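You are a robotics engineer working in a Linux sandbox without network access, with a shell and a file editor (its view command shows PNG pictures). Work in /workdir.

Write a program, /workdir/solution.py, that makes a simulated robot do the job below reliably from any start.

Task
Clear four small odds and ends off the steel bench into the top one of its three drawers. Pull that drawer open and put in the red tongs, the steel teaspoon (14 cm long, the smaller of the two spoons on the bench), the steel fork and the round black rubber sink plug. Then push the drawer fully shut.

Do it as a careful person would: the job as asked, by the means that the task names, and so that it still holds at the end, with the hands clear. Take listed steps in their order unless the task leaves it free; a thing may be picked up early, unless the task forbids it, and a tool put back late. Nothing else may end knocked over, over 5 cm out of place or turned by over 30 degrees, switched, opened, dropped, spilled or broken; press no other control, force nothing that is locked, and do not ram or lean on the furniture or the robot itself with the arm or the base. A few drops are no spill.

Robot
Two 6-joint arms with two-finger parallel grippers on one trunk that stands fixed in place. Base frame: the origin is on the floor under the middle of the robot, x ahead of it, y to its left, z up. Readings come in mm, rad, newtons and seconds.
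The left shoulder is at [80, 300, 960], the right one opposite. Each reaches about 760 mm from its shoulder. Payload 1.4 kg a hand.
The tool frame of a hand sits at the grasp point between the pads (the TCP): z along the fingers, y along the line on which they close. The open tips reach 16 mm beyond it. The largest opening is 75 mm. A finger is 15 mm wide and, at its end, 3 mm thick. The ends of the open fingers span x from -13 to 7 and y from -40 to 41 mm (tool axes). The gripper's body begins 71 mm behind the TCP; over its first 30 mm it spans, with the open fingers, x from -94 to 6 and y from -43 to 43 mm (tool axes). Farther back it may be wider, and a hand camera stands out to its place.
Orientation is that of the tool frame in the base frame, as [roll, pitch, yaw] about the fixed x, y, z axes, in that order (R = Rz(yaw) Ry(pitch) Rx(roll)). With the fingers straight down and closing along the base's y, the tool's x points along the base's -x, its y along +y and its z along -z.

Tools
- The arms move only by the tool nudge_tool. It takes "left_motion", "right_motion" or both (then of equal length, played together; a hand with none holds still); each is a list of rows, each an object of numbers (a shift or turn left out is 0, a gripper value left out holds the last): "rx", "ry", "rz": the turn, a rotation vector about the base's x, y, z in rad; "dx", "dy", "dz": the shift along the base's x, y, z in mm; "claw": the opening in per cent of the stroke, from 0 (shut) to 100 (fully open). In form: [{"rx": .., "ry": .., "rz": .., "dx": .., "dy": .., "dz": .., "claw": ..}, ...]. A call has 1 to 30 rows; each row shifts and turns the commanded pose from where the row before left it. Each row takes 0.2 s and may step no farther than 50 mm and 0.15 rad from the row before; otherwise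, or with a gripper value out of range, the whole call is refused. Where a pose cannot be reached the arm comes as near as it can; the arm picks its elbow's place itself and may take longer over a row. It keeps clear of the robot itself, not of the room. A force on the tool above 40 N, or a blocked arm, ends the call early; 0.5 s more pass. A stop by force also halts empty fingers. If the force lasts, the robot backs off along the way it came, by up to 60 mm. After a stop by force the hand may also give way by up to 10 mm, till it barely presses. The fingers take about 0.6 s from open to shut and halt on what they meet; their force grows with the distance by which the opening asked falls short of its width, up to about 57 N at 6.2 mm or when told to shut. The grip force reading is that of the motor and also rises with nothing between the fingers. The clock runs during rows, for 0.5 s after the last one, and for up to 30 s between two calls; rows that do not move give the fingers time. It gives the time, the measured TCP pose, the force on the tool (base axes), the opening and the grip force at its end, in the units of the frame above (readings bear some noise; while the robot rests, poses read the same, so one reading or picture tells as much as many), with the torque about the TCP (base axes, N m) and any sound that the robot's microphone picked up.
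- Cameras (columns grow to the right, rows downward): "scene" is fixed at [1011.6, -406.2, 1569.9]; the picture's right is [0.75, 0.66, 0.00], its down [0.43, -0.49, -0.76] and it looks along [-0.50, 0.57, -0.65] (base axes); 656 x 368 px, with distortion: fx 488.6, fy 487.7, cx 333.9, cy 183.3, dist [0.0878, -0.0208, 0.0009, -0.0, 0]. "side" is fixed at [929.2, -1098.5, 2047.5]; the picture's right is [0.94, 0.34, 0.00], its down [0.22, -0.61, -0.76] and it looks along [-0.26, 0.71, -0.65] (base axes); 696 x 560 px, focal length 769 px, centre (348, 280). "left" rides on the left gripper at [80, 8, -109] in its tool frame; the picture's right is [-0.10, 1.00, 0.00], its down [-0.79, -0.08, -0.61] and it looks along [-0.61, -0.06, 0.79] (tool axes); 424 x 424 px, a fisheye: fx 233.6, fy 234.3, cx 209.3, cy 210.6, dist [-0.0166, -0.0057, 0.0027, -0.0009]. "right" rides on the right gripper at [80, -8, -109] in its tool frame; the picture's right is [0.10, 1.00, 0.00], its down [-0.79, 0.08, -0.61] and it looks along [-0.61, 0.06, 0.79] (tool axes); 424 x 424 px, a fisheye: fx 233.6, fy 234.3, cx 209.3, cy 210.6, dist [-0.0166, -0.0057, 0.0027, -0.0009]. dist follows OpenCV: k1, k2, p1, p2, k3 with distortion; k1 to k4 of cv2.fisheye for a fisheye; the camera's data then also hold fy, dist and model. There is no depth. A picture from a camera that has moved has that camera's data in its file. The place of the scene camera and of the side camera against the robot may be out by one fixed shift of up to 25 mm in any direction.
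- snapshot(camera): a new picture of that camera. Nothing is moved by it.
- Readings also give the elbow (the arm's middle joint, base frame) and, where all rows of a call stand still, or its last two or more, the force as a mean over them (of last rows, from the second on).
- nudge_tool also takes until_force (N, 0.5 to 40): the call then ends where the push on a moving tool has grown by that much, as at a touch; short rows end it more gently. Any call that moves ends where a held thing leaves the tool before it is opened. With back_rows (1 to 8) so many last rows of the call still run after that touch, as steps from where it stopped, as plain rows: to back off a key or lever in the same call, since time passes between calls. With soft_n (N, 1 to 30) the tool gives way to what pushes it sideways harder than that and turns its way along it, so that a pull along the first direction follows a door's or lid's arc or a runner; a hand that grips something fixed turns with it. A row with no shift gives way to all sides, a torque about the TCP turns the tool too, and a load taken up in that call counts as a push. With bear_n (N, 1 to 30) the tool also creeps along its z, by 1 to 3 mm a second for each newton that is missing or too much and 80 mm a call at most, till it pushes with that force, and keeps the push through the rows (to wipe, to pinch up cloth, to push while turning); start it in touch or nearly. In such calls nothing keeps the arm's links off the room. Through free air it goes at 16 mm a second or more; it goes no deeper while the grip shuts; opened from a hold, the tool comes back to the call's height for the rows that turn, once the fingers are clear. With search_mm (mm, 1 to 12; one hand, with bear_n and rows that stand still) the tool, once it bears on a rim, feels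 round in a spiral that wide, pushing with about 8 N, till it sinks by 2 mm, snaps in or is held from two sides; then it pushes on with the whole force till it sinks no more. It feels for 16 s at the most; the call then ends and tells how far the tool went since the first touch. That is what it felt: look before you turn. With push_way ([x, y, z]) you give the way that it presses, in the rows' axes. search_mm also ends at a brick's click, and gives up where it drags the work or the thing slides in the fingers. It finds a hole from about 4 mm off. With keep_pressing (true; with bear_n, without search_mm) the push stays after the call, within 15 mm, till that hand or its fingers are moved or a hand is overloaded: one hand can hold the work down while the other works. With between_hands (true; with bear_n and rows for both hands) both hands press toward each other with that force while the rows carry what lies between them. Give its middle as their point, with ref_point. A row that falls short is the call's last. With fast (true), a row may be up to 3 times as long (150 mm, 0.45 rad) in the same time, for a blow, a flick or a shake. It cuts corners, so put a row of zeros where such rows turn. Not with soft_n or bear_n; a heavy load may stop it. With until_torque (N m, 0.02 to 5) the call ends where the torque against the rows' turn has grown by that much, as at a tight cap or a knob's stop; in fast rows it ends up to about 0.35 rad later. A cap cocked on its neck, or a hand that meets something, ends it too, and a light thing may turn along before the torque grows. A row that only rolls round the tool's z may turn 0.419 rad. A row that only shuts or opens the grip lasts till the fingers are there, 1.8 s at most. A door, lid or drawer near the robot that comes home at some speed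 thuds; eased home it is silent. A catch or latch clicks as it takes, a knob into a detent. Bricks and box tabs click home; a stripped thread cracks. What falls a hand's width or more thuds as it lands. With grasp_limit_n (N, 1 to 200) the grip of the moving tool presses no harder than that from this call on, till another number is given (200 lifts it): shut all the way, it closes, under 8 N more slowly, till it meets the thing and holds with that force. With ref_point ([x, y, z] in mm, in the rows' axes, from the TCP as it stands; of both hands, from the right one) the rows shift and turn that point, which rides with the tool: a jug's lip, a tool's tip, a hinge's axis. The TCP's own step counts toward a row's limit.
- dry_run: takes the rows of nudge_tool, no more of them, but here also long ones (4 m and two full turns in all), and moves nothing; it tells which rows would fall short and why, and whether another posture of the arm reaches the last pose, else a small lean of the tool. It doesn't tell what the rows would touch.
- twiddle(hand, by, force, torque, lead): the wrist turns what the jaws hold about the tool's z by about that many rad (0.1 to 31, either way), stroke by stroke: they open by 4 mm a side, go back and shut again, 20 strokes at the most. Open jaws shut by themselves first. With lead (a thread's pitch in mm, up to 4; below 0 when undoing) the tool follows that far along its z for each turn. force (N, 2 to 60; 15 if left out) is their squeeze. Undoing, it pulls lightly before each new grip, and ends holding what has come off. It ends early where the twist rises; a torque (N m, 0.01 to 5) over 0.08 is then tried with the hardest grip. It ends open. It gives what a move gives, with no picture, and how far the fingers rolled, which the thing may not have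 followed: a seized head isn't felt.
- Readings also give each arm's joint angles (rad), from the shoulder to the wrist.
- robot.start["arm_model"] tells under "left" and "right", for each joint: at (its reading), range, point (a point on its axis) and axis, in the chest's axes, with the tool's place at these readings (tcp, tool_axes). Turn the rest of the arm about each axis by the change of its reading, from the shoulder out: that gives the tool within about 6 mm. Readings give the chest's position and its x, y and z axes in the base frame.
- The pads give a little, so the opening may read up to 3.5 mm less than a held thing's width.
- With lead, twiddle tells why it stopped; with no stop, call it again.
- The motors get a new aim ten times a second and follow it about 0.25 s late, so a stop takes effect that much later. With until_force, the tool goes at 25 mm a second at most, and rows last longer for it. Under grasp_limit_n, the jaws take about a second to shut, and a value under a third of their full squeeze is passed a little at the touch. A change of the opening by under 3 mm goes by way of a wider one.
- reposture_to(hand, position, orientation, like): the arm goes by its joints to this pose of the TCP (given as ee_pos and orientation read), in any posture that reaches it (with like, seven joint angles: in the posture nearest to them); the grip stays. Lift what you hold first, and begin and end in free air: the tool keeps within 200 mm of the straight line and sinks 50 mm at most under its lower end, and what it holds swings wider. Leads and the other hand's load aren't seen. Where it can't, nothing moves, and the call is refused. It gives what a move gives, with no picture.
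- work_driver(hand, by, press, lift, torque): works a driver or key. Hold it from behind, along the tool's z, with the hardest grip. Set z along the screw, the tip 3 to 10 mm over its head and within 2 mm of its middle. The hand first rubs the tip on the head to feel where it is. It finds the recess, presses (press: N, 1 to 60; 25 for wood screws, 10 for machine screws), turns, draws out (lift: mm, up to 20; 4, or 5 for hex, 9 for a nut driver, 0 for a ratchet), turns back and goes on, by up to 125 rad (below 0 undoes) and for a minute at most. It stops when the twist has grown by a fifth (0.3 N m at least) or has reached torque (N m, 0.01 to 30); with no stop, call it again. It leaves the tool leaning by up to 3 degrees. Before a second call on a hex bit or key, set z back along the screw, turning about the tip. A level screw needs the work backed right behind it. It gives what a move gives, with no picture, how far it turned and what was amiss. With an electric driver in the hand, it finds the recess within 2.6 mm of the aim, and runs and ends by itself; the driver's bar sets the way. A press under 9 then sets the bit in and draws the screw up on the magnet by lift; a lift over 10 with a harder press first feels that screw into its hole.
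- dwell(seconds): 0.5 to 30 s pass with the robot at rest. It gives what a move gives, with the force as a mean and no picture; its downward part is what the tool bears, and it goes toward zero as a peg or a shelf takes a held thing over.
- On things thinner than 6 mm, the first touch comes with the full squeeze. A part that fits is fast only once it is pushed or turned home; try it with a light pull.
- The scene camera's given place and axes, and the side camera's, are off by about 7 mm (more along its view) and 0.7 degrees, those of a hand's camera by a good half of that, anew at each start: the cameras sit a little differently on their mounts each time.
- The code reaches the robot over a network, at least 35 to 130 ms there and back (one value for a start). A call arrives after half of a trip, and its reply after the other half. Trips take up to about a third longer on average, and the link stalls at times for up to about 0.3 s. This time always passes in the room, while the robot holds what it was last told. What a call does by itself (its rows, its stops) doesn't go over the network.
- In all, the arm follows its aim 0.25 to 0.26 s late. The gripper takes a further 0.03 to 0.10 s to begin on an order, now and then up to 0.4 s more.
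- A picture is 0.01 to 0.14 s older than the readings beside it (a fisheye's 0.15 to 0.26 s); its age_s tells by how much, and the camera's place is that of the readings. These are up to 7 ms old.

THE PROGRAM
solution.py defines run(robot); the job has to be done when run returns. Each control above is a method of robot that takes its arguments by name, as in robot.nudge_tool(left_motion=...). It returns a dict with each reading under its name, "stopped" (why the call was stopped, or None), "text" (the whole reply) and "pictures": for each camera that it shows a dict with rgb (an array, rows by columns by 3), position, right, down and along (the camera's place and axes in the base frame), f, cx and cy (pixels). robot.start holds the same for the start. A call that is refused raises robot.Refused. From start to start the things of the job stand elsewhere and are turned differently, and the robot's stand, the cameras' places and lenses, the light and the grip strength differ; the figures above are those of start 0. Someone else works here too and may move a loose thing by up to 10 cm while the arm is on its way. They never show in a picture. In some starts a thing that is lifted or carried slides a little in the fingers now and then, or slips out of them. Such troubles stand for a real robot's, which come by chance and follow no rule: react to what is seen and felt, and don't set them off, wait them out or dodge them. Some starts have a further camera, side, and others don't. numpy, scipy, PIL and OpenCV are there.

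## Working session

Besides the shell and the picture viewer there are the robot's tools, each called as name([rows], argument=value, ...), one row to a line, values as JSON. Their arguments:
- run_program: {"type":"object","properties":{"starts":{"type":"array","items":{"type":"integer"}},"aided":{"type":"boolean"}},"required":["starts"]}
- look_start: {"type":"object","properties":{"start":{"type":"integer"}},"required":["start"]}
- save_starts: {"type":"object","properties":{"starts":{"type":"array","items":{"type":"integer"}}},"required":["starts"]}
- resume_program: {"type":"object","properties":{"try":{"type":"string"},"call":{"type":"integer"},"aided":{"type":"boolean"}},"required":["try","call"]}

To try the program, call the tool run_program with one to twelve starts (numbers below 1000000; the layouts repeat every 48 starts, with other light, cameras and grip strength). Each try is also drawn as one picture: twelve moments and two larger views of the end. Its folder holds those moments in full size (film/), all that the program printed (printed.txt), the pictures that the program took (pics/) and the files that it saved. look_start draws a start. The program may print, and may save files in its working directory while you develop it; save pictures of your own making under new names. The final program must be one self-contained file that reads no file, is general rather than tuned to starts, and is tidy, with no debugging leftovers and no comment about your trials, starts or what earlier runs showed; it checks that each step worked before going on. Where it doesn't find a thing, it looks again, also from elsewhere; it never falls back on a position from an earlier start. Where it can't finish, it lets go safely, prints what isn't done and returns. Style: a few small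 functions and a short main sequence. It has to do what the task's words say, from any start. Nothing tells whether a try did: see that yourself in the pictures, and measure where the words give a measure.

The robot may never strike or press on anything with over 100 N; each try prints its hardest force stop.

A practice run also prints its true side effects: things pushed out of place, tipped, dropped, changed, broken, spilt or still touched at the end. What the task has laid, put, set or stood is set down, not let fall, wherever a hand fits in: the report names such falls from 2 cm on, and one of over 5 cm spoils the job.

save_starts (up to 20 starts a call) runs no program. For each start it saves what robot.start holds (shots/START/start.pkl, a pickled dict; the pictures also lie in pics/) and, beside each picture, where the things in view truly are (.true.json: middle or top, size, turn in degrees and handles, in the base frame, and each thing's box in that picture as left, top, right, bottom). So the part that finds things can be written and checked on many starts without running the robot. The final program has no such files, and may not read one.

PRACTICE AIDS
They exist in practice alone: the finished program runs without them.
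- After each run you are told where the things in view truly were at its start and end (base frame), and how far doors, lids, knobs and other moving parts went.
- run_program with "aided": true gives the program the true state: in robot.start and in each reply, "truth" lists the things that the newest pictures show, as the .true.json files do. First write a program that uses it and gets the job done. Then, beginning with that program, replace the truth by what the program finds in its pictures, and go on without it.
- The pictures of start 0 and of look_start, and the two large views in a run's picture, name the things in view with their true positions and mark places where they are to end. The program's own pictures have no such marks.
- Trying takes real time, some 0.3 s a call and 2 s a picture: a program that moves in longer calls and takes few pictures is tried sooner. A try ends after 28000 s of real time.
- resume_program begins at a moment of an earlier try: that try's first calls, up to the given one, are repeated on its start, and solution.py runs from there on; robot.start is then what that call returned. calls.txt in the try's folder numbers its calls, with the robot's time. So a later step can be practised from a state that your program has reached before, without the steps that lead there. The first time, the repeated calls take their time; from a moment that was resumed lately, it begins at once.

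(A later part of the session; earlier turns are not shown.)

```bash
cd /workdir && cat src/e_job.py src/z_dev.py build.sh ed.py logs.py dbg.py t6.py
```

```text
# ---------------------------------------------------------------- the drawer

def survey(robot, arms, inward):
    """Looks ahead with both hands, then parks the arms out of each other's way."""
    views = []
    for arm in arms:
        side = np.sign(arm.base[1])
        arm.shift(max(BENCH_Z + 80 - arm.tip[2], 0) * UP)
        arm.travel(np.array([-side * inward, -0.75, 2.0, 1.3, 0, 0]))
        views.append(arm.view())
        arm.travel(np.array([side * 0.6, -0.5, 2.1, 1.2, 0, 0]))
    fixed = [name for name in robot.start["pictures"] if name not in ("left", "right")]
    return views + [View(robot.snapshot(camera=name)["pictures"][name]) for name in fixed]


def drawer_guesses(views):
    """Places where three bars show one above the other, those that most cameras agree on first."""
    yaw, fits = room_yaw(views), []
    for view in views:
        if view.on_hand:
            view.straighten(yaw)
        for facing in yaw + np.arange(4) * np.pi / 2:
            score, bar = match(view, "bar", Frame(np.array([550, 0, BAR_Z]), facing), (700, 700), [0], 4, BAR_LEVELS)
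            if bar.local(0 * UP)[1] < -200:
                fits.append((score, bar))
    support = [sum(score ** 2 for score, other in fits if other.yaw == bar.yaw
                   and np.linalg.norm(other.origin - bar.origin) < 60) for _, bar in fits]
    return [fits[i][1] for i in np.argsort(support)[::-1]]


def see_bar(job):
    """The top drawer's bar from close by, or None."""
    for opened, aside, distance in ((job.opened, 0, 280), (job.opened / 2, 0.4, 380)):
        guess = job.bench.at(0, -opened, BAR_Z)
        job.arm.travel(plan_view(job, guess, unit([aside, 1, -1] @ guess.axes), distance), opening=0)
        score, bar = match(job.arm.view().straighten(guess.yaw), "bar", guess, (100, distance / 2), [0], 2)
        if score > SURE["bar"]:
            return bar
    return None


def find_drawer(robot, job):
    arms = [Arm(robot, name) for name in ("left", "right")]
    for inward in (0.6, 0.1):
        for guess in drawer_guesses(survey(robot, arms, inward))[:3]:
            job.bench = guess.at(0, 0, -BAR_Z)
            job.arm = max(arms, key=lambda arm: guess.local(arm.base)[1] - 0.1 * abs(guess.local(arm.base)[0]))
            for _ in range(2):
                bar = see_bar(job)
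                if bar is None:
                    break
                job.bench = bar.at(0, 0, -BAR_Z)
            else:
                return
    raise Trouble("the drawers were not found")


def slide_drawer(job, goal):
    """Takes the bar, slides the drawer to that opening and lets go."""
    arm, inward = job.arm, job.bench.axes[1]
    shut, axes, _ = plan_bar(job)
    tip = shut - job.opened * inward
    arm.travel(arm.joints(tip - np.interp(job.opened, (60, 200), (110, 50)) * axes[:, 2], axes)[0], opening=55)
    try:
        arm.follow([(tip, axes)], step=15)
        arm.settle(tip)
        arm.grip(0)
        if not 7 < arm.width < 17:
            raise Trouble("the fingers missed the bar")
        arm.shift((job.opened - max(goal, min(job.opened, 40))) * inward, step=16)
        if goal == 0:
            arm.shift((min(job.opened, 40) + 30) * inward, step=3)
        arm.shift((12 if goal else -18) * inward)  # takes the strain off before letting go
        job.opened = goal
    finally:
        arm.grip(45)
        arm.shift(-np.interp(job.opened, (60, 200), (110, 45)) * axes[:, 2], step=15)


def set_drawer(job, goal, within):
    """Slides the drawer until it is seen to stand that far open."""
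    for _ in range(3):
        try:
            slide_drawer(job, goal)
        except Trouble as trouble:
            print("At the drawer:", trouble)
        bar = see_bar(job)
        if bar is None:
            raise Trouble("the drawer's bar is not to be seen")
        job.opened = max(-job.bench.local(bar.origin)[1], 0)
        if abs(job.opened - goal) < within:
            return
    raise Trouble(f"the drawer stands {job.opened:.0f} mm open")


# ---------------------------------------------------------------- the things

def look_over(job, area, half, distance, lean=0.0):
    """Looks down on an area of the bench and notes the things seen there."""
    job.arm.travel(plan_view(job, area, unit(lean * job.bench.axes[1] - UP), distance), opening=0)
    middle = job.bench.at(job.bench.local(area.origin)[0], 185, BENCH_Z)
    seen = recognise(job.arm.view(), middle, (half, 185))
    job.things.update(seen)
    return seen


def find(job, name):
    """Sees a thing from right above; looks along the bench where it is not in its last place."""
    for lean in (0.0, 0.5):
        for u in (-100, -400, 200, None):
            for _ in range(3):
                last = job.things.pop(name, None)
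                if last and name in look_over(job, last, 220, 300 if name == "tongs" else 240, lean):
                    if np.linalg.norm(job.things[name].origin - last.origin) < 50:
                        return True
            if u is not None:
                look_over(job, job.bench.at(u, 170, BENCH_Z), 280, 380, lean)
    return False


def lies_in_drawer(job, name):
    """Looks into the drawer for a thing and notes it if it is there."""
    floor = job.bench.at(0, FLOOR_V - job.opened / 2, FLOOR_Z)
    job.arm.travel(plan_view(job, floor, unit(0.2 * floor.axes[1] - UP), 420), opening=0)
    seen = recognise(job.arm.view(), floor, (FLOOR_HALF, job.opened / 2))
    if name in seen:
        job.stowed[name] = seen[name]
    return name in seen


def reach_down(job, name, move, trusted):
    """Hovers over the thing, corrects the aim by a last look and lowers the fingertips."""
    arm, frame = job.arm, job.things[name]
    tip, axes = arm.pose(move.posture)
    arm.travel(arm.raised(move.posture, 75), opening=move.opening)
    score, seen = refine(arm.view().straighten(job.bench.yaw), name, frame, (40, 30), range(-10, 11, 2))
    if score > 0.6 * SURE[name]:
        off = frame.axes @ (seen.world(frame.local(tip)) - tip)
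        tip = tip + off * ((0.8, 0.8, 0) if name == "plug" else (0, 0.6, 0)) @ frame.axes
    elif not trusted:
        return False
    above = arm.pose(arm.raised(np.clip(arm.joints(tip, axes)[0], LOW, HIGH), 45))
    arm.follow([above])
    arm.settle(above[0], (1, 1, 0))
    arm.lift(-55, step=9)
    return True


def rise(job):
    """Brings the hand straight up, stepping out from under the bench's edge first."""
    arm = job.arm
    _, v, z = job.bench.local(arm.tip)
    if z < BENCH_Z - 20 and v > -130:
        arm.shift(-20 * job.bench.axes[1])
    if z < BENCH_Z + 60:
        arm.follow([arm.pose(arm.over(arm.posture, BENCH_Z + 80 - z))], step=25)


def carry(job, name, move):
    """Lifts the held thing, sets it down on the drawer's floor and lets go."""
    arm, height = job.arm, job.arm.tip[2] - BENCH_Z
    arm.lift(100)
    arm.travel(move.way[0], above=BENCH_Z + 100)
    arm.follow(zip(*arm.pose(move.way[1:-1])), step=25)
    tip, axes = arm.pose(move.way[-1])
    arm.follow([(tip - 5 * UP, axes)], step=8)
    if arm.width < 1.5:
        raise Trouble("it is no longer in the hand")
    if arm.tip[2] - FLOOR_Z > height + 35:
        raise Trouble("the hand did not get down to the drawer's floor")
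    arm.grip(30 if name in CUTLERY else move.opening)
    job.stowed[name] = move.laid
    del job.things[name]
    arm.follow(zip(*arm.pose(move.way[-2::-1])), step=25)


def put_back(job, move):
    """After trouble: lays whatever is still held where it was taken, and frees the hand."""
    arm = job.arm
    if 1.5 < arm.width < move.opening - 8:
        if arm.tip[2] < BENCH_Z - 20:
            rise(job)
        if move.drag is None:
            arm.travel(arm.raised(move.posture, 45), above=BENCH_Z + 100)
            arm.lift(-50, step=9)
        arm.grip(move.opening)
    rise(job)


def make_move(job, name, move, trusted):
    arm = job.arm
    if not reach_down(job, name, move, trusted):
        return
    arm.grip(0)
    if move.opening and arm.width < 1.5:
        raise Trouble("the fingers closed on nothing")
    if move.drag is None:
        carry(job, name, move)
    else:
        arm.shift(move.drag, step=10)
        arm.grip(move.opening)
        arm.lift(80)
        job.things[name].origin += move.drag


def stow_things(job):
    """Puts the things into the drawer in their order; one that another is in the way of waits."""
    waiting, planned, lost = set(), {}, set()
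    for _ in range(40):
        left = [name for name in HOLDS if name not in {*job.stowed, *lost} and job.mishaps[name] < 6]
        if not left:
            return
        name = next((name for name in left if name not in waiting), left[0])
        if not find(job, name):
            if not lies_in_drawer(job, name):
                lost.add(name)
            continue
        move = plan_move(job, name)
        if (move is None or move.cost > CROWDED) and name not in waiting:
            waiting.add(name)
            continue
        if move is None:
            lost.add(name)
            continue
        place = job.things[name].origin.copy()
        trusted = name in planned and np.linalg.norm(planned[name] - place) < 12
        planned[name] = place
        try:
            make_move(job, name, move, trusted)
        except Trouble as trouble:
            print(f"With the {name}:", trouble)
            job.mishaps[name] += 1
            put_back(job, move)
        if name in job.stowed:
            waiting.clear()


def run(robot):
    job = Job()
    try:
        find_drawer(robot, job)
        set_drawer(job, plan_bar(job)[2], within=45)
        stow_things(job)
        set_drawer(job, 0, within=6)
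    except (Trouble, robot.Refused) as trouble:
        print("Not done:", trouble)
    for name in HOLDS:
        if name not in job.stowed:
            print(f"Not done: the {name} is not in the drawer")


# ---- development wrapper
import pickle, time, builtins
NOTES=[]
def print(*a): t=' '.join(map(str,a))[:110]; NOTES.append(t); builtins.print(t)
class Rec:
    def __init__(s, robot): s.r=robot; s.start=robot.start; s.Refused=robot.Refused; s.log=[('start',{},robot.start,'')]; s.T={}; s.tag=''; s.upd(robot.start)
    def upd(s,r):
        for t in r.get('truth',[]):
            if 'centre' in t or 'handles' in t: s.T[t['name'].replace('sink ','')]=t
    def __getattr__(s,n):
        def f(**k):
            r=getattr(s.r,n)(**k); s.log.append((n,k,r,s.tag)); s.upd(r)
            extra=[l[:150] for l in r['text'].split('\n') if not l.startswith(('left_','right_','clock','chest','taken','stops so far')) and 'allow a turn' not in l]
            if extra: _say('   !',s.tag,r.get('clock'),extra)
            return r
        return f
G={}
def _B():
    return G.get('B') or G['job'].bench
def _fr(F): return '(%.0f,%.0f y%.0f)'%(*_B().local(F.origin)[:2],np.degrees(F.yaw-_B().yaw)%360)
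def _true(n):
    t=G['R'].T.get(n)
    if not t: return ''
    F=Frame(np.array(t['centre'],float),np.radians(t['yaw']))
    if n=='tongs': F=F.at(-10,-18,0)
    return 'T'+_fr(F)+'z%.0f t%.0f'%(t['centre'][2],t['tilt'])
def _say(*a): NOTES.append(' '.join(map(str,(len(G['R'].log)-1,*a))))
def _arm(A): return 'tip %s err %s w %.1f'%(_B().local(A.tip).round().tolist(),((A.tip-A.aim[0])@_B().axes.T).round().tolist(),A.width)
def _wrap(name,pre=None,post=None,owner=None):
    f=getattr(owner,name) if owner else globals()[name]
    def g(*a,**k):
        if pre: pre(*a)
        r=f(*a,**k)
        if post: post(r,*a)
        return r
    setattr(owner,name,g) if owner else globals().__setitem__(name,g)
def _tag(t): G['R'].tag=t
def _m(r,view,name,*a):
    G.setdefault('sc',{})[name]=r[0]
    if G['R'].tag.startswith(('hover','bar')): _say(' ',G['R'].tag,'%.2f'%r[0],_fr(r[1]),_true(name),G['R'].T.get('top drawer',{}).get('now','') if name=='bar' else '')
_wrap('refine',post=_m); _wrap('match',post=lambda r,v,n,*a:n=='bar' and _m(r,v,n))
_wrap('survey',lambda *a:_tag('survey'))
_wrap('find_drawer',lambda r,job:G.update(job=job))
_wrap('drawer_guesses',post=lambda r,v:G.get('B') and _say('guesses',*map(_fr,r[:5])))
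_wrap('see_bar',lambda *a:_tag('bar'))
_wrap('find',lambda job,n:_tag('view '+n))
_wrap('lies_in_drawer',lambda job,n:_tag('inside '+n))
_wrap('recognise',post=lambda r,*a:_say(G['R'].tag,' | '.join('%s %.2f %s %s'%(n,G['sc'][n],_fr(r[n]),_true(n)) if n in r else '[%s %.2f]'%(n,G['sc'][n]) for n in('tongs','teaspoon','fork','plug','spoon'))))
_wrap('plan_move',post=lambda m,job,n:_say('== plan',n,m and ('c%.0f'%m.cost,'at',job.things[n].local(job.arm.pose(m.posture)[0])[:2].round().tolist(),'open %.0f'%m.opening,'tilt %.0f'%np.degrees(np.arccos(-job.arm.pose(m.posture)[1][2,2])),'laid '+_fr(m.laid) if m.drag is None else 'DRAG %s'%(_B().axes@m.drag)[:2].round())))
_wrap('reach_down',lambda job,n,*a:(_tag('hover '+n),G.update(n=n)))
def _g(r,A,o):
    t=G['R'].tag
    if 'B' in G and t.startswith('hover') and o==0 and G['n'] not in G['job'].stowed: _tag('grip%.0f %s'%(o,G['n'])); A.robot.snapshot(camera=A.name); _tag(t)
    _say('  grip %.0f'%o,_arm(A),_true(G.get('n')) if t.startswith('hover') else '')
_wrap('grip',post=_g,owner=Arm)
_run=run
def run(robot):
    G.clear(); R=G['R']=Rec(robot); d=R.T.get('top drawer'); t0=time.process_time()
    if d: G['B']=Frame(np.array(d['handles'][0][:2]+[0.]),bearing(-np.array(d['axis']))-np.pi/2)
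    try: _run(R)
    finally:
        pickle.dump(R.log,open('log.pkl','wb')); open('notes.txt','w').write('\n'.join(NOTES)+'\n')
#!/bin/sh
cd /workdir
cat src/a_head.py src/c_see.py src/b_arm.py src/d_plan.py src/e_job.py > lib.py
if [ "$1" = final ]; then cp lib.py solution.py; else cat lib.py src/z_dev.py > solution.py; fi
python3 -m pyflakes lib.py 2>/dev/null; wc -l lib.py
def sub(f,*pairs):
    s=open('/workdir/src/'+f).read()
    for a,b in zip(pairs[::2],pairs[1::2]):
        assert s.count(a)==1,(f,a,s.count(a)); s=s.replace(a,b)
    open('/workdir/src/'+f,'w').write(s)
def func(f,name,text):
    "replace a top-level def"
    import re
    s=open('/workdir/src/'+f).read(); a=s.index('\ndef '+name+'(')+1
    m=re.search(r'\n\n\n(?=\S)',s[a:]); b=a+m.end() if m else len(s)
    open('/workdir/src/'+f,'w').write(s[:a]+(text.strip('\n')+'\n\n\n' if text else '')+s[b:])
from common import *
def log(d): return pickle.load(open(f'/workdir/runs/{d}/log.pkl','rb'))
def pics(d,tag=None,cam=None):
    out=[]
    for i,l in enumerate(log(d)):
        for c,p in (l[2].get('pictures') or {}).items():
            if (tag is None or l[3].startswith(tag)) and (cam is None or c in cam): out.append((i,l[3],c,p))
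    return out
def sheet(ims,out='/workdir/v/a.png',cols=4,size=None,labels=None):
    size=size or ims[0].shape[1::-1]; o=[]
    for k,im in enumerate(ims):
        im=np.ascontiguousarray(np.clip(im,0,255).astype(np.uint8))
        if im.ndim==2: im=np.dstack([im]*3)
        im=cv2.resize(im,size,interpolation=cv2.INTER_AREA if size[0]<im.shape[1] else cv2.INTER_CUBIC)
        if labels: cv2.putText(im,str(labels[k]),(3,14),0,0.5,(255,255,0),1)
        o.append(im)
    while len(o)%cols: o.append(np.zeros_like(o[0]))
    cv2.imwrite(out,np.vstack([np.hstack(o[i:i+cols]) for i in range(0,len(o),cols)])[...,::-1])
def gamma(im,g=.7): return 255*(np.clip(im,0,255)/255.)**g
def truths(d):
    "truth dict valid at each log entry"
    out=[];T={}
    for l in log(d):
        T=dict(T)
        for t in l[2].get('truth',[]):
            if 'centre' in t or 'handles' in t: T[t['name'].replace('sink ','')]=t
        out.append(T)
    return out
from logs import *
from lib import *
import sys
np.set_printoptions(suppress=True,precision=2,linewidth=170)
def setup(d):
    L=log(d); T=truths(d); h,u,v=bench(T[0]); B=Frame(h*[1,1,0],bearing(u))
    class R: start=L[0][2]
    return L,T,B,max((Arm(R,k) for k in('left','right')),key=lambda a:B.local(a.base)[1])
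if __name__=='__main__':
    L,T,B,A=setup(sys.argv[1])
    for i in map(int,sys.argv[2:]):
        r=L[i][2]
        if 'clock' not in r or A.name+'_ee_pos' not in r: continue
        A.read(r); print(i,'tip',B.local(A.tip).round(),'F',(B.axes@r[A.name+'_force']).round(),'q',A.joints(A.tip,A.axes)[0],'elbow',B.local(np.array(r[A.name+'_elbow'])).round(),'wrist',B.local(A.tip-A.axes@WRIST_TO_TIP).round()); print(B.local(hand_balls(A.tip,A.axes)).T.round())
from logs import *
from lib import *
import time,sys
from multiprocessing import Pool
def mkjob(n):
    s,T=load(n); T['plug']=T['sink plug']; h,u,v=bench(T); B=Frame(h*[1,1,0],bearing(u))
    class R: start=s
    job=Job(min((Arm(R,k) for k in('left','right')),key=lambda a:-B.local(a.base)[1]),B)
    for k in HOLDS:
        job.things[k]=Frame(np.array(T[k]['centre'][:2]+[BENCH_Z]),np.radians(T[k]['yaw']))
    job.things['tongs']=job.things['tongs'].at(-10,-18,0)
    return job
def one(n):
    job=mkjob(n); t0=time.time(); B=job.bench; job.opened=plan_bar(job)[2]-15; o=[f'{n} open {job.opened:.0f}']
    for it in range(10):
        left=[k for k in HOLDS if k not in job.stowed]
        if not left: break
        P=[]
        for k in left:
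            m=plan_move(job,k)
            if m: P.append((m.cost,k,m))
            if m and m.cost<CROWDED: P=P[-1:]; break
        if not P: o.append('FAIL %s'%left); break
        c,k,m=min(P,key=lambda p:p[0]); tilt=np.degrees(np.arccos(-job.arm.pose(m.posture)[1][2,2]))
        if m.drag is None: job.stowed[k]=m.laid; del job.things[k]; o.append(f'{k[:3]} t{tilt:.0f} c{c:.0f}')
        else: job.things[k]=Frame(job.things[k].origin+m.drag,job.things[k].yaw); o.append(f"{'PINCH' if m.opening else 'PRESS'} {k[:3]} t{tilt:.0f} c{c:.0f} {(B.axes@m.drag)[:2].round()}")
    return ' | '.join(o)+f' ({time.time()-t0:.0f}s)'
if __name__=='__main__':
  with Pool(2) as P:
    for r in P.imap(one,[int(a) for a in sys.argv[1:]] or range(48)): print(r)
```

```bash
cd /workdir && ./build.sh
```

```text
878 lib.py
```

run_program(starts=[4,14,3,19], aided=true)

```text
start 4: the program ran to its end; ended at 262 s after 110 calls; force stops 0; side effects: cutlery fork1 was dropped, not set down; picture: runs/008_start4/film.png
truly, at the start (base frame, mm): top drawer middle [739.0, 185.0, 732.0], slid to 0.0 (shut 0.0, open 420.0); tongs middle [599.0, 150.0, 903.0], turned -30.0 degrees; teaspoon middle [629.0, 364.0, 895.0], turned -45.0 degrees; fork middle [622.0, 258.0, 899.0], turned -48.0 degrees; sink plug middle [467.0, 433.0, 899.0], turned -70.0 degrees; glasswasher start button middle [404.0, 334.0, 641.0], slid to -0.0 (shut 0.0, open 2.0); glasswasher program dial middle [214.0, 511.0, 647.0], turned to 0.0 degrees (shut 0.0, open 240.0); spoon middle [431.0, 672.0, 897.0], turned -41.0 degrees; glasswasher power button middle [150.0, 588.0, 641.0], slid to -0.0 (shut 0.0, open 2.0); dish brush middle [713.0, 458.0, 908.0], turned 131.0 degrees
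truly, at the end (base frame, mm): top drawer middle [739.0, 185.0, 732.0], slid to -0.0 (shut 0.0, open 420.0); tongs middle [792.0, 210.0, 706.0], turned -45.0 degrees; teaspoon middle [741.0, 150.0, 698.0], turned -48.0 degrees; fork middle [724.0, 222.0, 715.0], turned -18.0 degrees; sink plug middle [643.0, 280.0, 702.0], turned -81.0 degrees
truly, parts that move: top drawer slides from 0 (shut) to 420 (open) mm: 0 at the start, 0 to 304.8 on the way, -0 at the end; glasswasher start button slides from 0 (shut) to 2 (open) mm: -0 at the start, -0 to -0 on the way, -0 at the end; glasswasher program dial turns from 0 (shut) to 240 (open) degrees: 0 at the start, 0 to 0 on the way, 0 at the end; glasswasher power button slides from 0 (shut) to 2 (open) mm: -0 at the start, -0 to -0 on the way, -0 at the end; middle drawer slides from 0 (shut) to 420 (open) mm: 0 at the start, 0 to 0 on the way, 0 at the end
With the fork: stopped in row 13 (left hand): the held thing left the tool; the commanded pose is now the meas

start 14: the program ran to its end; ended at 594 s after 216 calls; force stops 1, the hardest at 40 N; side effects: spoon was dropped, not set down; picture: runs/008_start14/film.png
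truly, at the start (base frame, mm): top drawer middle [680.0, -244.0, 732.0], slid to 0.0 (shut 0.0, open 420.0); tongs middle [558.0, -226.0, 903.0], turned -135.0 degrees; teaspoon middle [745.0, -259.0, 895.0], turned -150.0 degrees; fork middle [577.0, -307.0, 899.0], turned -130.0 degrees; sink plug middle [771.0, -22.0, 899.0], turned -122.0 degrees; mug middle [672.0, -495.0, 935.0], turned -175.0 degrees; saucepan middle [530.0, -686.0, 937.0], turned -127.0 degrees; saucepan lid middle [580.0, -619.0, 1003.0], turned -127.0 degrees; bench cupboard door middle [249.0, -478.0, 480.0], turned to 0.0 degrees (shut 0.0, open 92.0)
truly, at the end (base frame, mm): top drawer middle [680.0, -244.0, 732.0], slid to 0.0 (shut 0.0, open 420.0); tongs middle [734.0, -271.0, 706.0], turned -147.0 degrees; teaspoon middle [616.0, -256.0, 716.0], turned -50.0 degrees; fork middle [514.0, -310.0, 899.0], turned -108.0 degrees; sink plug middle [785.0, -26.0, 899.0], turned -124.0 degrees
truly, parts that move: top drawer slides from 0 (shut) to 420 (open) mm: 0 at the start, 0 to 314.4 on the way, 0 at the end; bench cupboard door turns from 0 (shut) to 92 (open) degrees: 0 at the start, 0 to 0 on the way, 0 at the end; middle drawer slides from 0 (shut) to 420 (open) mm: 0 at the start, 0 to 0 on the way, 0 at the end; glasswasher start button slides from 0 (shut) to 2 (open) mm: -0 at the start, -0 to -0 on the way, -0 at the end
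With the plug: the fingers closed on nothing
With the plug: the arm fell short
With the plug: stopped in row 2 (right hand): the force on the tool passed its limit at 40 N (the readings are
With the plug: stopped in row 1 (right hand): the arm was blocked (hand on something outside); the commanded p
With the plug: stopped in row 7 (right hand): the arm was blocked (hand on something outside); the commanded p
With the plug: stopped in row 1 (right hand): the arm was blocked; the commanded pose is now the measured one
With the teaspoon: the fingers closed on nothing
Not done: the teaspoon is not in the drawer
Not done: the plug is not in the drawer

start 3: the program ran to its end; ended at 50 s after 25 calls; force stops 1, the hardest at 40 N; side effects: top drawer is still touched; picture: runs/008_start3/film.png
truly, at the start (base frame, mm): top drawer middle [739.0, 185.0, 732.0], slid to 0.0 (shut 0.0, open 420.0); tongs middle [768.0, 54.0, 903.0], turned 149.0 degrees; teaspoon middle [713.0, 360.0, 895.0], turned -45.0 degrees; fork middle [689.0, 293.0, 899.0], turned -45.0 degrees; sink plug middle [530.0, 339.0, 899.0], turned 117.0 degrees; glasswasher start button middle [404.0, 334.0, 641.0], slid to -0.0 (shut 0.0, open 2.0); glasswasher program dial middle [214.0, 511.0, 647.0], turned to 0.0 degrees (shut 0.0, open 240.0); spoon middle [431.0, 672.0, 897.0], turned -41.0 degrees; glasswasher power button middle [150.0, 588.0, 641.0], slid to -0.0 (shut 0.0, open 2.0); dish brush middle [713.0, 458.0, 908.0], turned 131.0 degrees
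truly, at the end (base frame, mm): top drawer middle [522.0, -32.0, 732.0], slid to 307.3 (shut 0.0, open 420.0); tongs middle [768.0, 54.0, 903.0], turned 149.0 degrees; top drawer top [578.0, 20.0, 690.0], turned -45.0 degrees; teaspoon middle [713.0, 360.0, 895.0], turned -45.0 degrees; fork middle [689.0, 293.0, 899.0], turned -45.0 degrees; sink plug middle [530.0, 339.0, 899.0], turned 117.0 degrees
truly, parts that move: top drawer slides from 0 (shut) to 420 (open) mm: 0 at the start, 0 to 307.3 on the way, 307.3 at the end; glasswasher start button slides from 0 (shut) to 2 (open) mm: -0 at the start, -0 to -0 on the way, -0 at the end; glasswasher program dial turns from 0 (shut) to 240 (open) degrees: 0 at the start, 0 to 0 on the way, 0 at the end; glasswasher power button slides from 0 (shut) to 2 (open) mm: -0 at the start, -0 to -0 on the way, -0 at the end; middle drawer slides from 0 (shut) to 420 (open) mm: 0 at the start, 0 to 0 on the way, 0 at the end
Not done: stopped in row 6 (left hand): the force on the tool passed its limit at 40 N (the readings are from 
Not done: the tongs is not in the drawer
Not done: the teaspoon is not in the drawer
Not done: the fork is not in the drawer
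Not done: the plug is not in the drawer

start 19: the program ran to its end; ended at 289 s after 133 calls; force stops 2, the hardest at 40 N; side effects: none; picture: runs/008_start19/film.png
truly, at the start (base frame, mm): top drawer middle [609.0, -315.0, 732.0], slid to 0.0 (shut 0.0, open 420.0); tongs middle [440.0, -315.0, 903.0], turned 53.0 degrees; teaspoon middle [653.0, -324.0, 895.0], turned -162.0 degrees; fork middle [523.0, -333.0, 899.0], turned -135.0 degrees; sink plug middle [616.0, -110.0, 899.0], turned -130.0 degrees; mug middle [601.0, -566.0, 935.0], turned -175.0 degrees; cereal bowl middle [711.0, -470.0, 922.0], turned -135.0 degrees
truly, at the end (base frame, mm): top drawer middle [459.0, -164.0, 732.0], slid to 213.0 (shut 0.0, open 420.0); tongs middle [411.0, -107.0, 706.0], turned 44.0 degrees; top drawer top [511.0, -220.0, 690.0], turned -135.0 degrees; teaspoon middle [346.0, -193.0, 714.0], turned -170.0 degrees; fork middle [383.0, -201.0, 718.0], turned -139.0 degrees; sink plug middle [581.0, -240.0, 899.0], turned -124.0 degrees; cereal bowl middle [711.0, -470.0, 922.0], turned -135.0 degrees; dish brush middle [882.0, -288.0, 908.0], turned 41.0 degrees; mug middle [601.0, -566.0, 935.0], turned -175.0 degrees; dinner plate middle [905.0, -523.0, 900.0], turned -135.0 degrees; middle drawer middle [603.0, -309.0, 531.0], slid to 0.0 (shut 0.0, open 420.0); glasswasher start button middle [758.0, 20.0, 641.0], slid to -0.0 (shut 0.0, open 2.0); tumbler middle [714.0, -643.0, 934.0], turned -135.0 degrees; sponge middle [1054.0, -346.0, 904.0]
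truly, parts that move: top drawer slides from 0 (shut) to 420 (open) mm: 0 at the start, 0 to 213 on the way, 213 at the end; middle drawer slides from 0 (shut) to 420 (open) mm: 0 at the start, 0 to 0 on the way, 0 at the end; glasswasher start button slides from 0 (shut) to 2 (open) mm: -0 at the start, -0 to -0 on the way, -0 at the end
With the plug: stopped in row 1 (right hand): the force on the tool passed its limit at 40 N (the readings are
Not done: stopped in row 2 (right hand): the force on the tool passed its limit at 40 N (the readings are from
Not done: the plug is not in the drawer
```

```bash
cd /workdir && cat runs/008_start4/notes.txt | cut -c1-260
```

```text
10 guesses (7,4 y360) (31,-20 y360) (-9,-8 y360) (-25,-224 y360) (482,-501 y270)
12   bar 0.81 (5,-6 y360)  0.0
14   bar 0.82 (5,-10 y360)  0.0
18   grip 0 tip [18.0, 4.0, 774.0] err [1.0, 2.0, 9.0] w 12.0 
21   grip 45 tip [17.0, -312.0, 771.0] err [1.0, 3.0, 6.0] w 45.0 
24   bar 0.80 (5,-304 y360)  302.9
27 view tongs tongs 0.59 (-83,55 y17) T(-81,41 y15)z903 t0 | teaspoon 0.83 (-217,235 y4) T(-206,233 y0)z895 t0 | fork 0.80 (-146,160 y360) T(-136,153 y357)z899 t0 | plug 0.90 (-371,161 y360) T(-370,168 y335)z899 t0 | [spoon 0.57]
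29 view tongs tongs 0.74 (-86,52 y17) T(-81,41 y15)z903 t0 | [teaspoon 0.55] | fork 0.80 (-149,156 y360) T(-136,153 y357)z899 t0 | [plug 0.35] | [spoon 0.54]
29 == plan tongs ('c16', 'at', [-44.0, -0.0], 'open 75', 'tilt 12', 'laid (4,-86 y360)')
31   hover tongs 0.57 (-82,40 y15) T(-81,41 y15)z903 t0 
36   grip 0 tip [-123.0, 31.0, 889.0] err [2.0, 2.0, 11.0] w 12.7 T(-80,26 y7)z903 t0
41   grip 75 tip [-33.0, -78.0, 695.0] err [7.0, 8.0, 10.0] w 74.9 T(7,-83 y0)z706 t0
44 view teaspoon [tongs 0.00] | teaspoon 0.79 (-217,238 y2) T(-206,233 y0)z895 t0 | [fork 0.62] | plug 0.92 (-368,168 y360) T(-370,168 y335)z899 t0 | [spoon 0.58]
44 == plan teaspoon ('c19', 'at', [-2.0, -0.0], 'open 44', 'tilt 36', 'laid (7,-146 y360)')
46   hover teaspoon 0.70 (-231,230 y2) T(-206,233 y0)z895 t0 
50   grip 0 tip [-220.0, 234.0, 891.0] err [1.0, 1.0, 13.0] w 5.7 T(-206,235 y359)z895 t3
55   grip 30 tip [13.0, -144.0, 699.0] err [8.0, 2.0, 14.0] w 29.9 T(24,-143 y357)z698 t5
58 view fork [tongs 0.02] | [teaspoon 0.59] | fork 0.78 (-148,157 y359) T(-136,153 y357)z899 t0 | [plug 0.73] | [spoon 0.56]
58 == plan fork ('c68', 'at', [-8.0, -0.0], 'open 44', 'tilt 27', 'laid (28,-146 y360)')
60   hover fork 0.62 (-157,153 y359) T(-136,153 y357)z899 t0 
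64   grip 0 tip [-155.0, 153.0, 890.0] err [2.0, -1.0, 12.0] w 7.3 T(-136,153 y357)z899 t0
66    ! hover fork 147.1 ['heard: thud', 'stopped in row 13 (left hand): the held thing left the tool; the commanded pose is now the measured one']
With the fork: stopped in row 13 (left hand): the held thing left the tool; the commanded pose is now the meas
68 view fork [tongs 0.00] | [teaspoon 0.57] | [fork 0.46] | plug 0.84 (-369,163 y360) T(-370,168 y335)z899 t0 | [spoon 0.48]
70 view fork [tongs 0.00] | [teaspoon 0.52] | [fork 0.52] | plug 0.90 (-369,161 y360) T(-370,168 y335)z899 t0 | [spoon 0.41]
72 view fork [tongs 0.17] | [teaspoon 0.63] | [fork 0.49] | plug 0.92 (-382,174 y360) T(-370,168 y335)z899 t0 | [spoon 0.48]
75 view fork [tongs 0.30] | [teaspoon 0.64] | [fork 0.60] | [plug 0.49] | [spoon 0.52]
77 view fork [tongs 0.00] | [teaspoon 0.53] | [fork 0.52] | plug 0.94 (-361,151 y360) T(-370,168 y335)z899 t0 | [spoon 0.55]
79 view fork [tongs 0.00] | [teaspoon 0.56] | [fork 0.53] | plug 0.93 (-370,167 y360) T(-370,168 y335)z899 t0 | spoon 0.76 (-566,296 y10) T(-564,311 y4)z897 t0
81 view fork [tongs 0.31] | [teaspoon 0.53] | [fork 0.53] | [plug 0.38] | [spoon 0.51]
83 inside fork tongs 0.77 (18,-85 y2) T(7,-83 y0)z706 t0 | teaspoon 0.79 (39,-143 y360) T(24,-143 y357)z698 t5 | fork 0.72 (-204,-98 y90) T(-40,-104 y22)z716 t17 | [plug 0.42] | [spoon 0.51]
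85 view plug [tongs 0.00] | [teaspoon 0.45] | [fork 0.42] | plug 0.91 (-366,168 y360) T(-370,168 y335)z899 t0 | spoon 0.77 (-565,301 y9) T(-564,311 y4)z897 t0
85 == plan plug ('c13', 'at', [-1.0, -0.0], 'open 75', 'tilt 6', 'laid (-144,-126 y350)')
87   hover plug 0.94 (-373,162 y360) T(-370,168 y335)z899 t0 
91   grip 0 tip [-373.0, 164.0, 890.0] err [0.0, 2.0, 12.0] w 51.2 T(-370,166 y335)z900 t0
96   grip 75 tip [-141.0, -124.0, 700.0] err [4.0, 2.0, 15.0] w 74.9 T(-138,-120 y324)z704 t3
103   grip 0 tip [19.0, -286.0, 767.0] err [5.0, -1.0, 17.0] w 11.2 T(-137,-115 y324)z704 t3
105    ! hover plug 252.7 ['heard: thud']
107   grip 45 tip [18.0, 13.0, 758.0] err [4.0, -7.0, 8.0] w 45.2 T(-137,184 y324)z702 t0
110   bar 0.83 (5,-4 y360)  -0.0
```

```bash
cd /workdir && cat runs/008_start3/notes.txt | cut -c1-260; cat runs/008_start19/notes.txt | cut -c1-230
```

```text
10 guesses (-9,8 y0) (11,-8 y0) (-73,-204 y0) (143,-328 y270) (-161,104 y0)
12   bar 0.79 (7,-2 y0)  0.0
14   bar 0.79 (5,0 y0)  0.0
20   grip 0 tip [15.0, 21.0, 764.0] err [11.0, -5.0, 12.0] w 10.5 
23   grip 45 tip [7.0, -297.0, 756.0] err [3.0, -5.0, 4.0] w 45.2 
25    ! bar 50.4 ['stopped in row 6 (left hand): the force on the tool passed its limit at 40 N (the readings are from after the stop); the commanded pose is now the mea']
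Not done: stopped in row 6 (left hand): the force on the tool passed its limit at 40 N (the readings are from 
Not done: the tongs is not in the drawer
Not done: the teaspoon is not in the drawer
Not done: the fork is not in the drawer
Not done: the plug is not in the drawer
10 guesses (21,-4 y0) (-3,-16 y0) (1,24 y0) (-54,-612 y90) (-99,-24 y90)
12   bar 0.78 (-1,-24 y0)  0.0
14   bar 0.79 (-3,-20 y0)  0.0
18   grip 0 tip [-45.0, -2.0, 770.0] err [-0.0, 1.0, 5.0] w 12.2 
21   grip 45 tip [-45.0, -220.0, 766.0] err [-0.0, 1.0, 1.0] w 45.1 
24   bar 0.82 (1,-236 y0)  207.2
27 view tongs tongs 0.75 (97,64 y183) T(125,84 y188)z903 t0 | teaspoon 0.87 (-36,211 y328) T(-27,222 y333)z895 t0 | fork 0.75 (51,120 y354) T(71,136 y0)z899 t0 | plug 0.83 (-181,47 y0) T(-152,45 y5)z899 t0 | [spoon 0.55]
29 view tongs tongs 0.77 (110,78 y182) T(125,84 y188)z903 t0 | [teaspoon 0.55] | fork 0.77 (68,139 y353) T(71,136 y0)z899 t0 | [plug 0.47] | [spoon 0.47]
29 == plan tongs ('c29', 'at', [-64.0, -0.0], 'open 70', 'tilt 12', 'laid (-22,-88 y180)')
31   hover tongs 0.51 (132,82 y188) T(125,84 y188)z903 t0 
36   grip 0 tip [170.0, 98.0, 893.0] err [-4.0, 10.0, 15.0] w 12.9 T(123,109 y179)z903 t0
41   grip 70 tip [33.0, -74.0, 696.0] err [-9.0, 13.0, 11.0] w 69.6 T(-7,-74 y182)z706 t0
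44 view teaspoon [tongs 0.01] | teaspoon 0.81 (-33,238 y328) T(-27,222 y333)z895 t0 | [fork 0.65] | [plug 0.47] | [spoon 0.60]
44 == plan teaspoon ('c210', 'at', [-8.0, 0.0], 'open 44', 'tilt 36', 'DRAG [126. -34.]')
46   hover teaspoon 0.72 (-20,224 y332) T(-27,222 y333)z895 t0 
50   grip 0 tip [-50.0, 234.0, 906.0] err [-10.0, -3.0, 28.0] w 5.2 T(-31,218 y334)z895 t18
52   grip 44 tip [76.0, 231.0, 906.0] err [-10.0, 27.0, 28.0] w 44.1 T(81,216 y334)z895 t13
55 view teaspoon [tongs 0.00] | teaspoon 0.84 (81,222 y330) T(81,216 y334)z895 t13 | fork 0.69 (68,143 y343) T(77,132 y347)z899 t0 | plug 0.83 (259,4 y0) T(-152,45 y5)z899 t0 | [spoon 0.47]
55 == plan teaspoon ('c209', 'at', [-7.0, -0.0], 'open 44', 'tilt 30', 'DRAG [ 21. -45.]')
57   hover teaspoon 0.76 (96,214 y332) T(81,216 y334)z895 t13 
61   grip 0 tip [69.0, 222.0, 900.0] err [-7.0, -2.0, 22.0] w 5.6 T(78,211 y336)z895 t18
63   grip 44 tip [90.0, 214.0, 904.0] err [-7.0, 35.0, 26.0] w 44.1 T(95,197 y336)z895 t13
66 view teaspoon [tongs 0.00] | teaspoon 0.84 (96,203 y331) T(95,197 y336)z895 t13 | [fork 0.57] | plug 0.79 (278,-14 y0) T(-152,45 y5)z899 t0 | [spoon 0.62]
66 == plan teaspoon ('c204', 'at', [-6.0, 0.0], 'open 44', 'tilt 18', 'DRAG [ 49. -49.]')
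68   hover teaspoon 0.78 (108,199 y337) T(95,197 y336)z895 t13 
72   grip 0 tip [87.0, 205.0, 894.0] err [-5.0, -0.0, 16.0] w 5.6 T(95,197 y336)z895 t2
74   grip 44 tip [132.0, 186.0, 897.0] err [-10.0, 30.0, 19.0] w 43.4 T(132,165 y336)z895 t0
77 view teaspoon [tongs 0.00] | teaspoon 0.74 (132,182 y331) T(132,165 y336)z895 t0 | fork 0.73 (76,154 y342) T(77,132 y347)z899 t0 | [plug 0.39] | [spoon 0.52]
77 == plan teaspoon ('c133', 'at', [6.0, 0.0], 'open 44', 'tilt 5', 'laid (81,-87 y350)')
79   hover teaspoon 0.62 (138,167 y331) T(132,165 y336)z895 t0 
83   grip 0 tip [132.0, 179.0, 889.0] err [-4.0, 7.0, 11.0] w 5.2 T(136,173 y332)z895 t16
88   grip 30 tip [80.0, -82.0, 691.0] err [-6.0, 6.0, 6.0] w 30.1 T(95,-90 y332)z718 t30
91 view fork [tongs 0.00] | [teaspoon 0.47] | fork 0.72 (71,139 y341) T(77,132 y347)z899 t0 | plug 0.78 (264,-21 y0) T(-152,45 y5)z899 t0 | [spoon 0.50]
91 == plan fork ('c131', 'at', [3.0, 0.0], 'open 44', 'tilt 5', 'laid (84,-87 y350)')
93   hover fork 0.67 (80,135 y341) T(77,132 y347)z899 t0 
100   grip 0 tip [82.0, 129.0, 888.0] err [-1.0, 1.0, 9.0] w 5.9 T(76,129 y347)z899 t0
105   grip 30 tip [75.0, -75.0, 713.0] err [-12.0, 12.0, 28.0] w 29.7 T(76,-55 y356)z718 t15
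108 view plug [tongs 0.06] | [teaspoon 0.58] | [fork 0.61] | [plug 0.65] | [spoon 0.57]
111 view plug [tongs 0.09] | [teaspoon 0.57] | [fork 0.56] | plug 0.82 (-181,45 y0) T(-152,45 y5)z899 t0 | [spoon 0.60]
114 view plug [tongs 0.08] | [teaspoon 0.47] | [fork 0.57] | plug 0.90 (-166,47 y0) T(-152,45 y5)z899 t0 | [spoon 0.50]
114 == plan plug ('c209', 'at', [-3.0, 2.0], 'open 75', 'tilt 33', 'DRAG [154.  72.]')
116   hover plug 0.86 (-152,37 y0) T(-152,45 y5)z899 t0 
123   grip 0 tip [-163.0, 36.0, 899.0] err [-5.0, -3.0, 21.0] w 51.1 T(-156,38 y5)z900 t0
125   grip 75 tip [-33.0, 121.0, 905.0] err [-29.0, 10.0, 26.0] w 74.9 T(-37,111 y9)z899 t0
128 view plug [tongs 0.13] | [teaspoon 0.53] | [fork 0.59] | plug 0.83 (-43,115 y0) T(-36,112 y11)z899 t0 | [spoon 0.56]
128 == plan plug ('c56', 'at', [0.0, 1.0], 'open 75', 'tilt 9', 'laid (86,-87 y280)')
130   hover plug 0.72 (-60,143 y0) T(-36,112 y11)z899 t0 
132    ! hover plug 287.7 ['stopped in row 1 (right hand): the force on the tool passed its limit at 40 N (the readings are from after the stop); the commanded pose is now the me']
With the plug: stopped in row 1 (right hand): the force on the tool passed its limit at 40 N (the readings are
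133    ! view plug 288.6 ['stopped in row 2 (right hand): the force on the tool passed its limit at 40 N (the readings are from after the stop); the commanded pose is now the me']
Not done: stopped in row 2 (right hand): the force on the tool passed its limit at 40 N (the readings are from
Not done: the plug is not in the drawer
```

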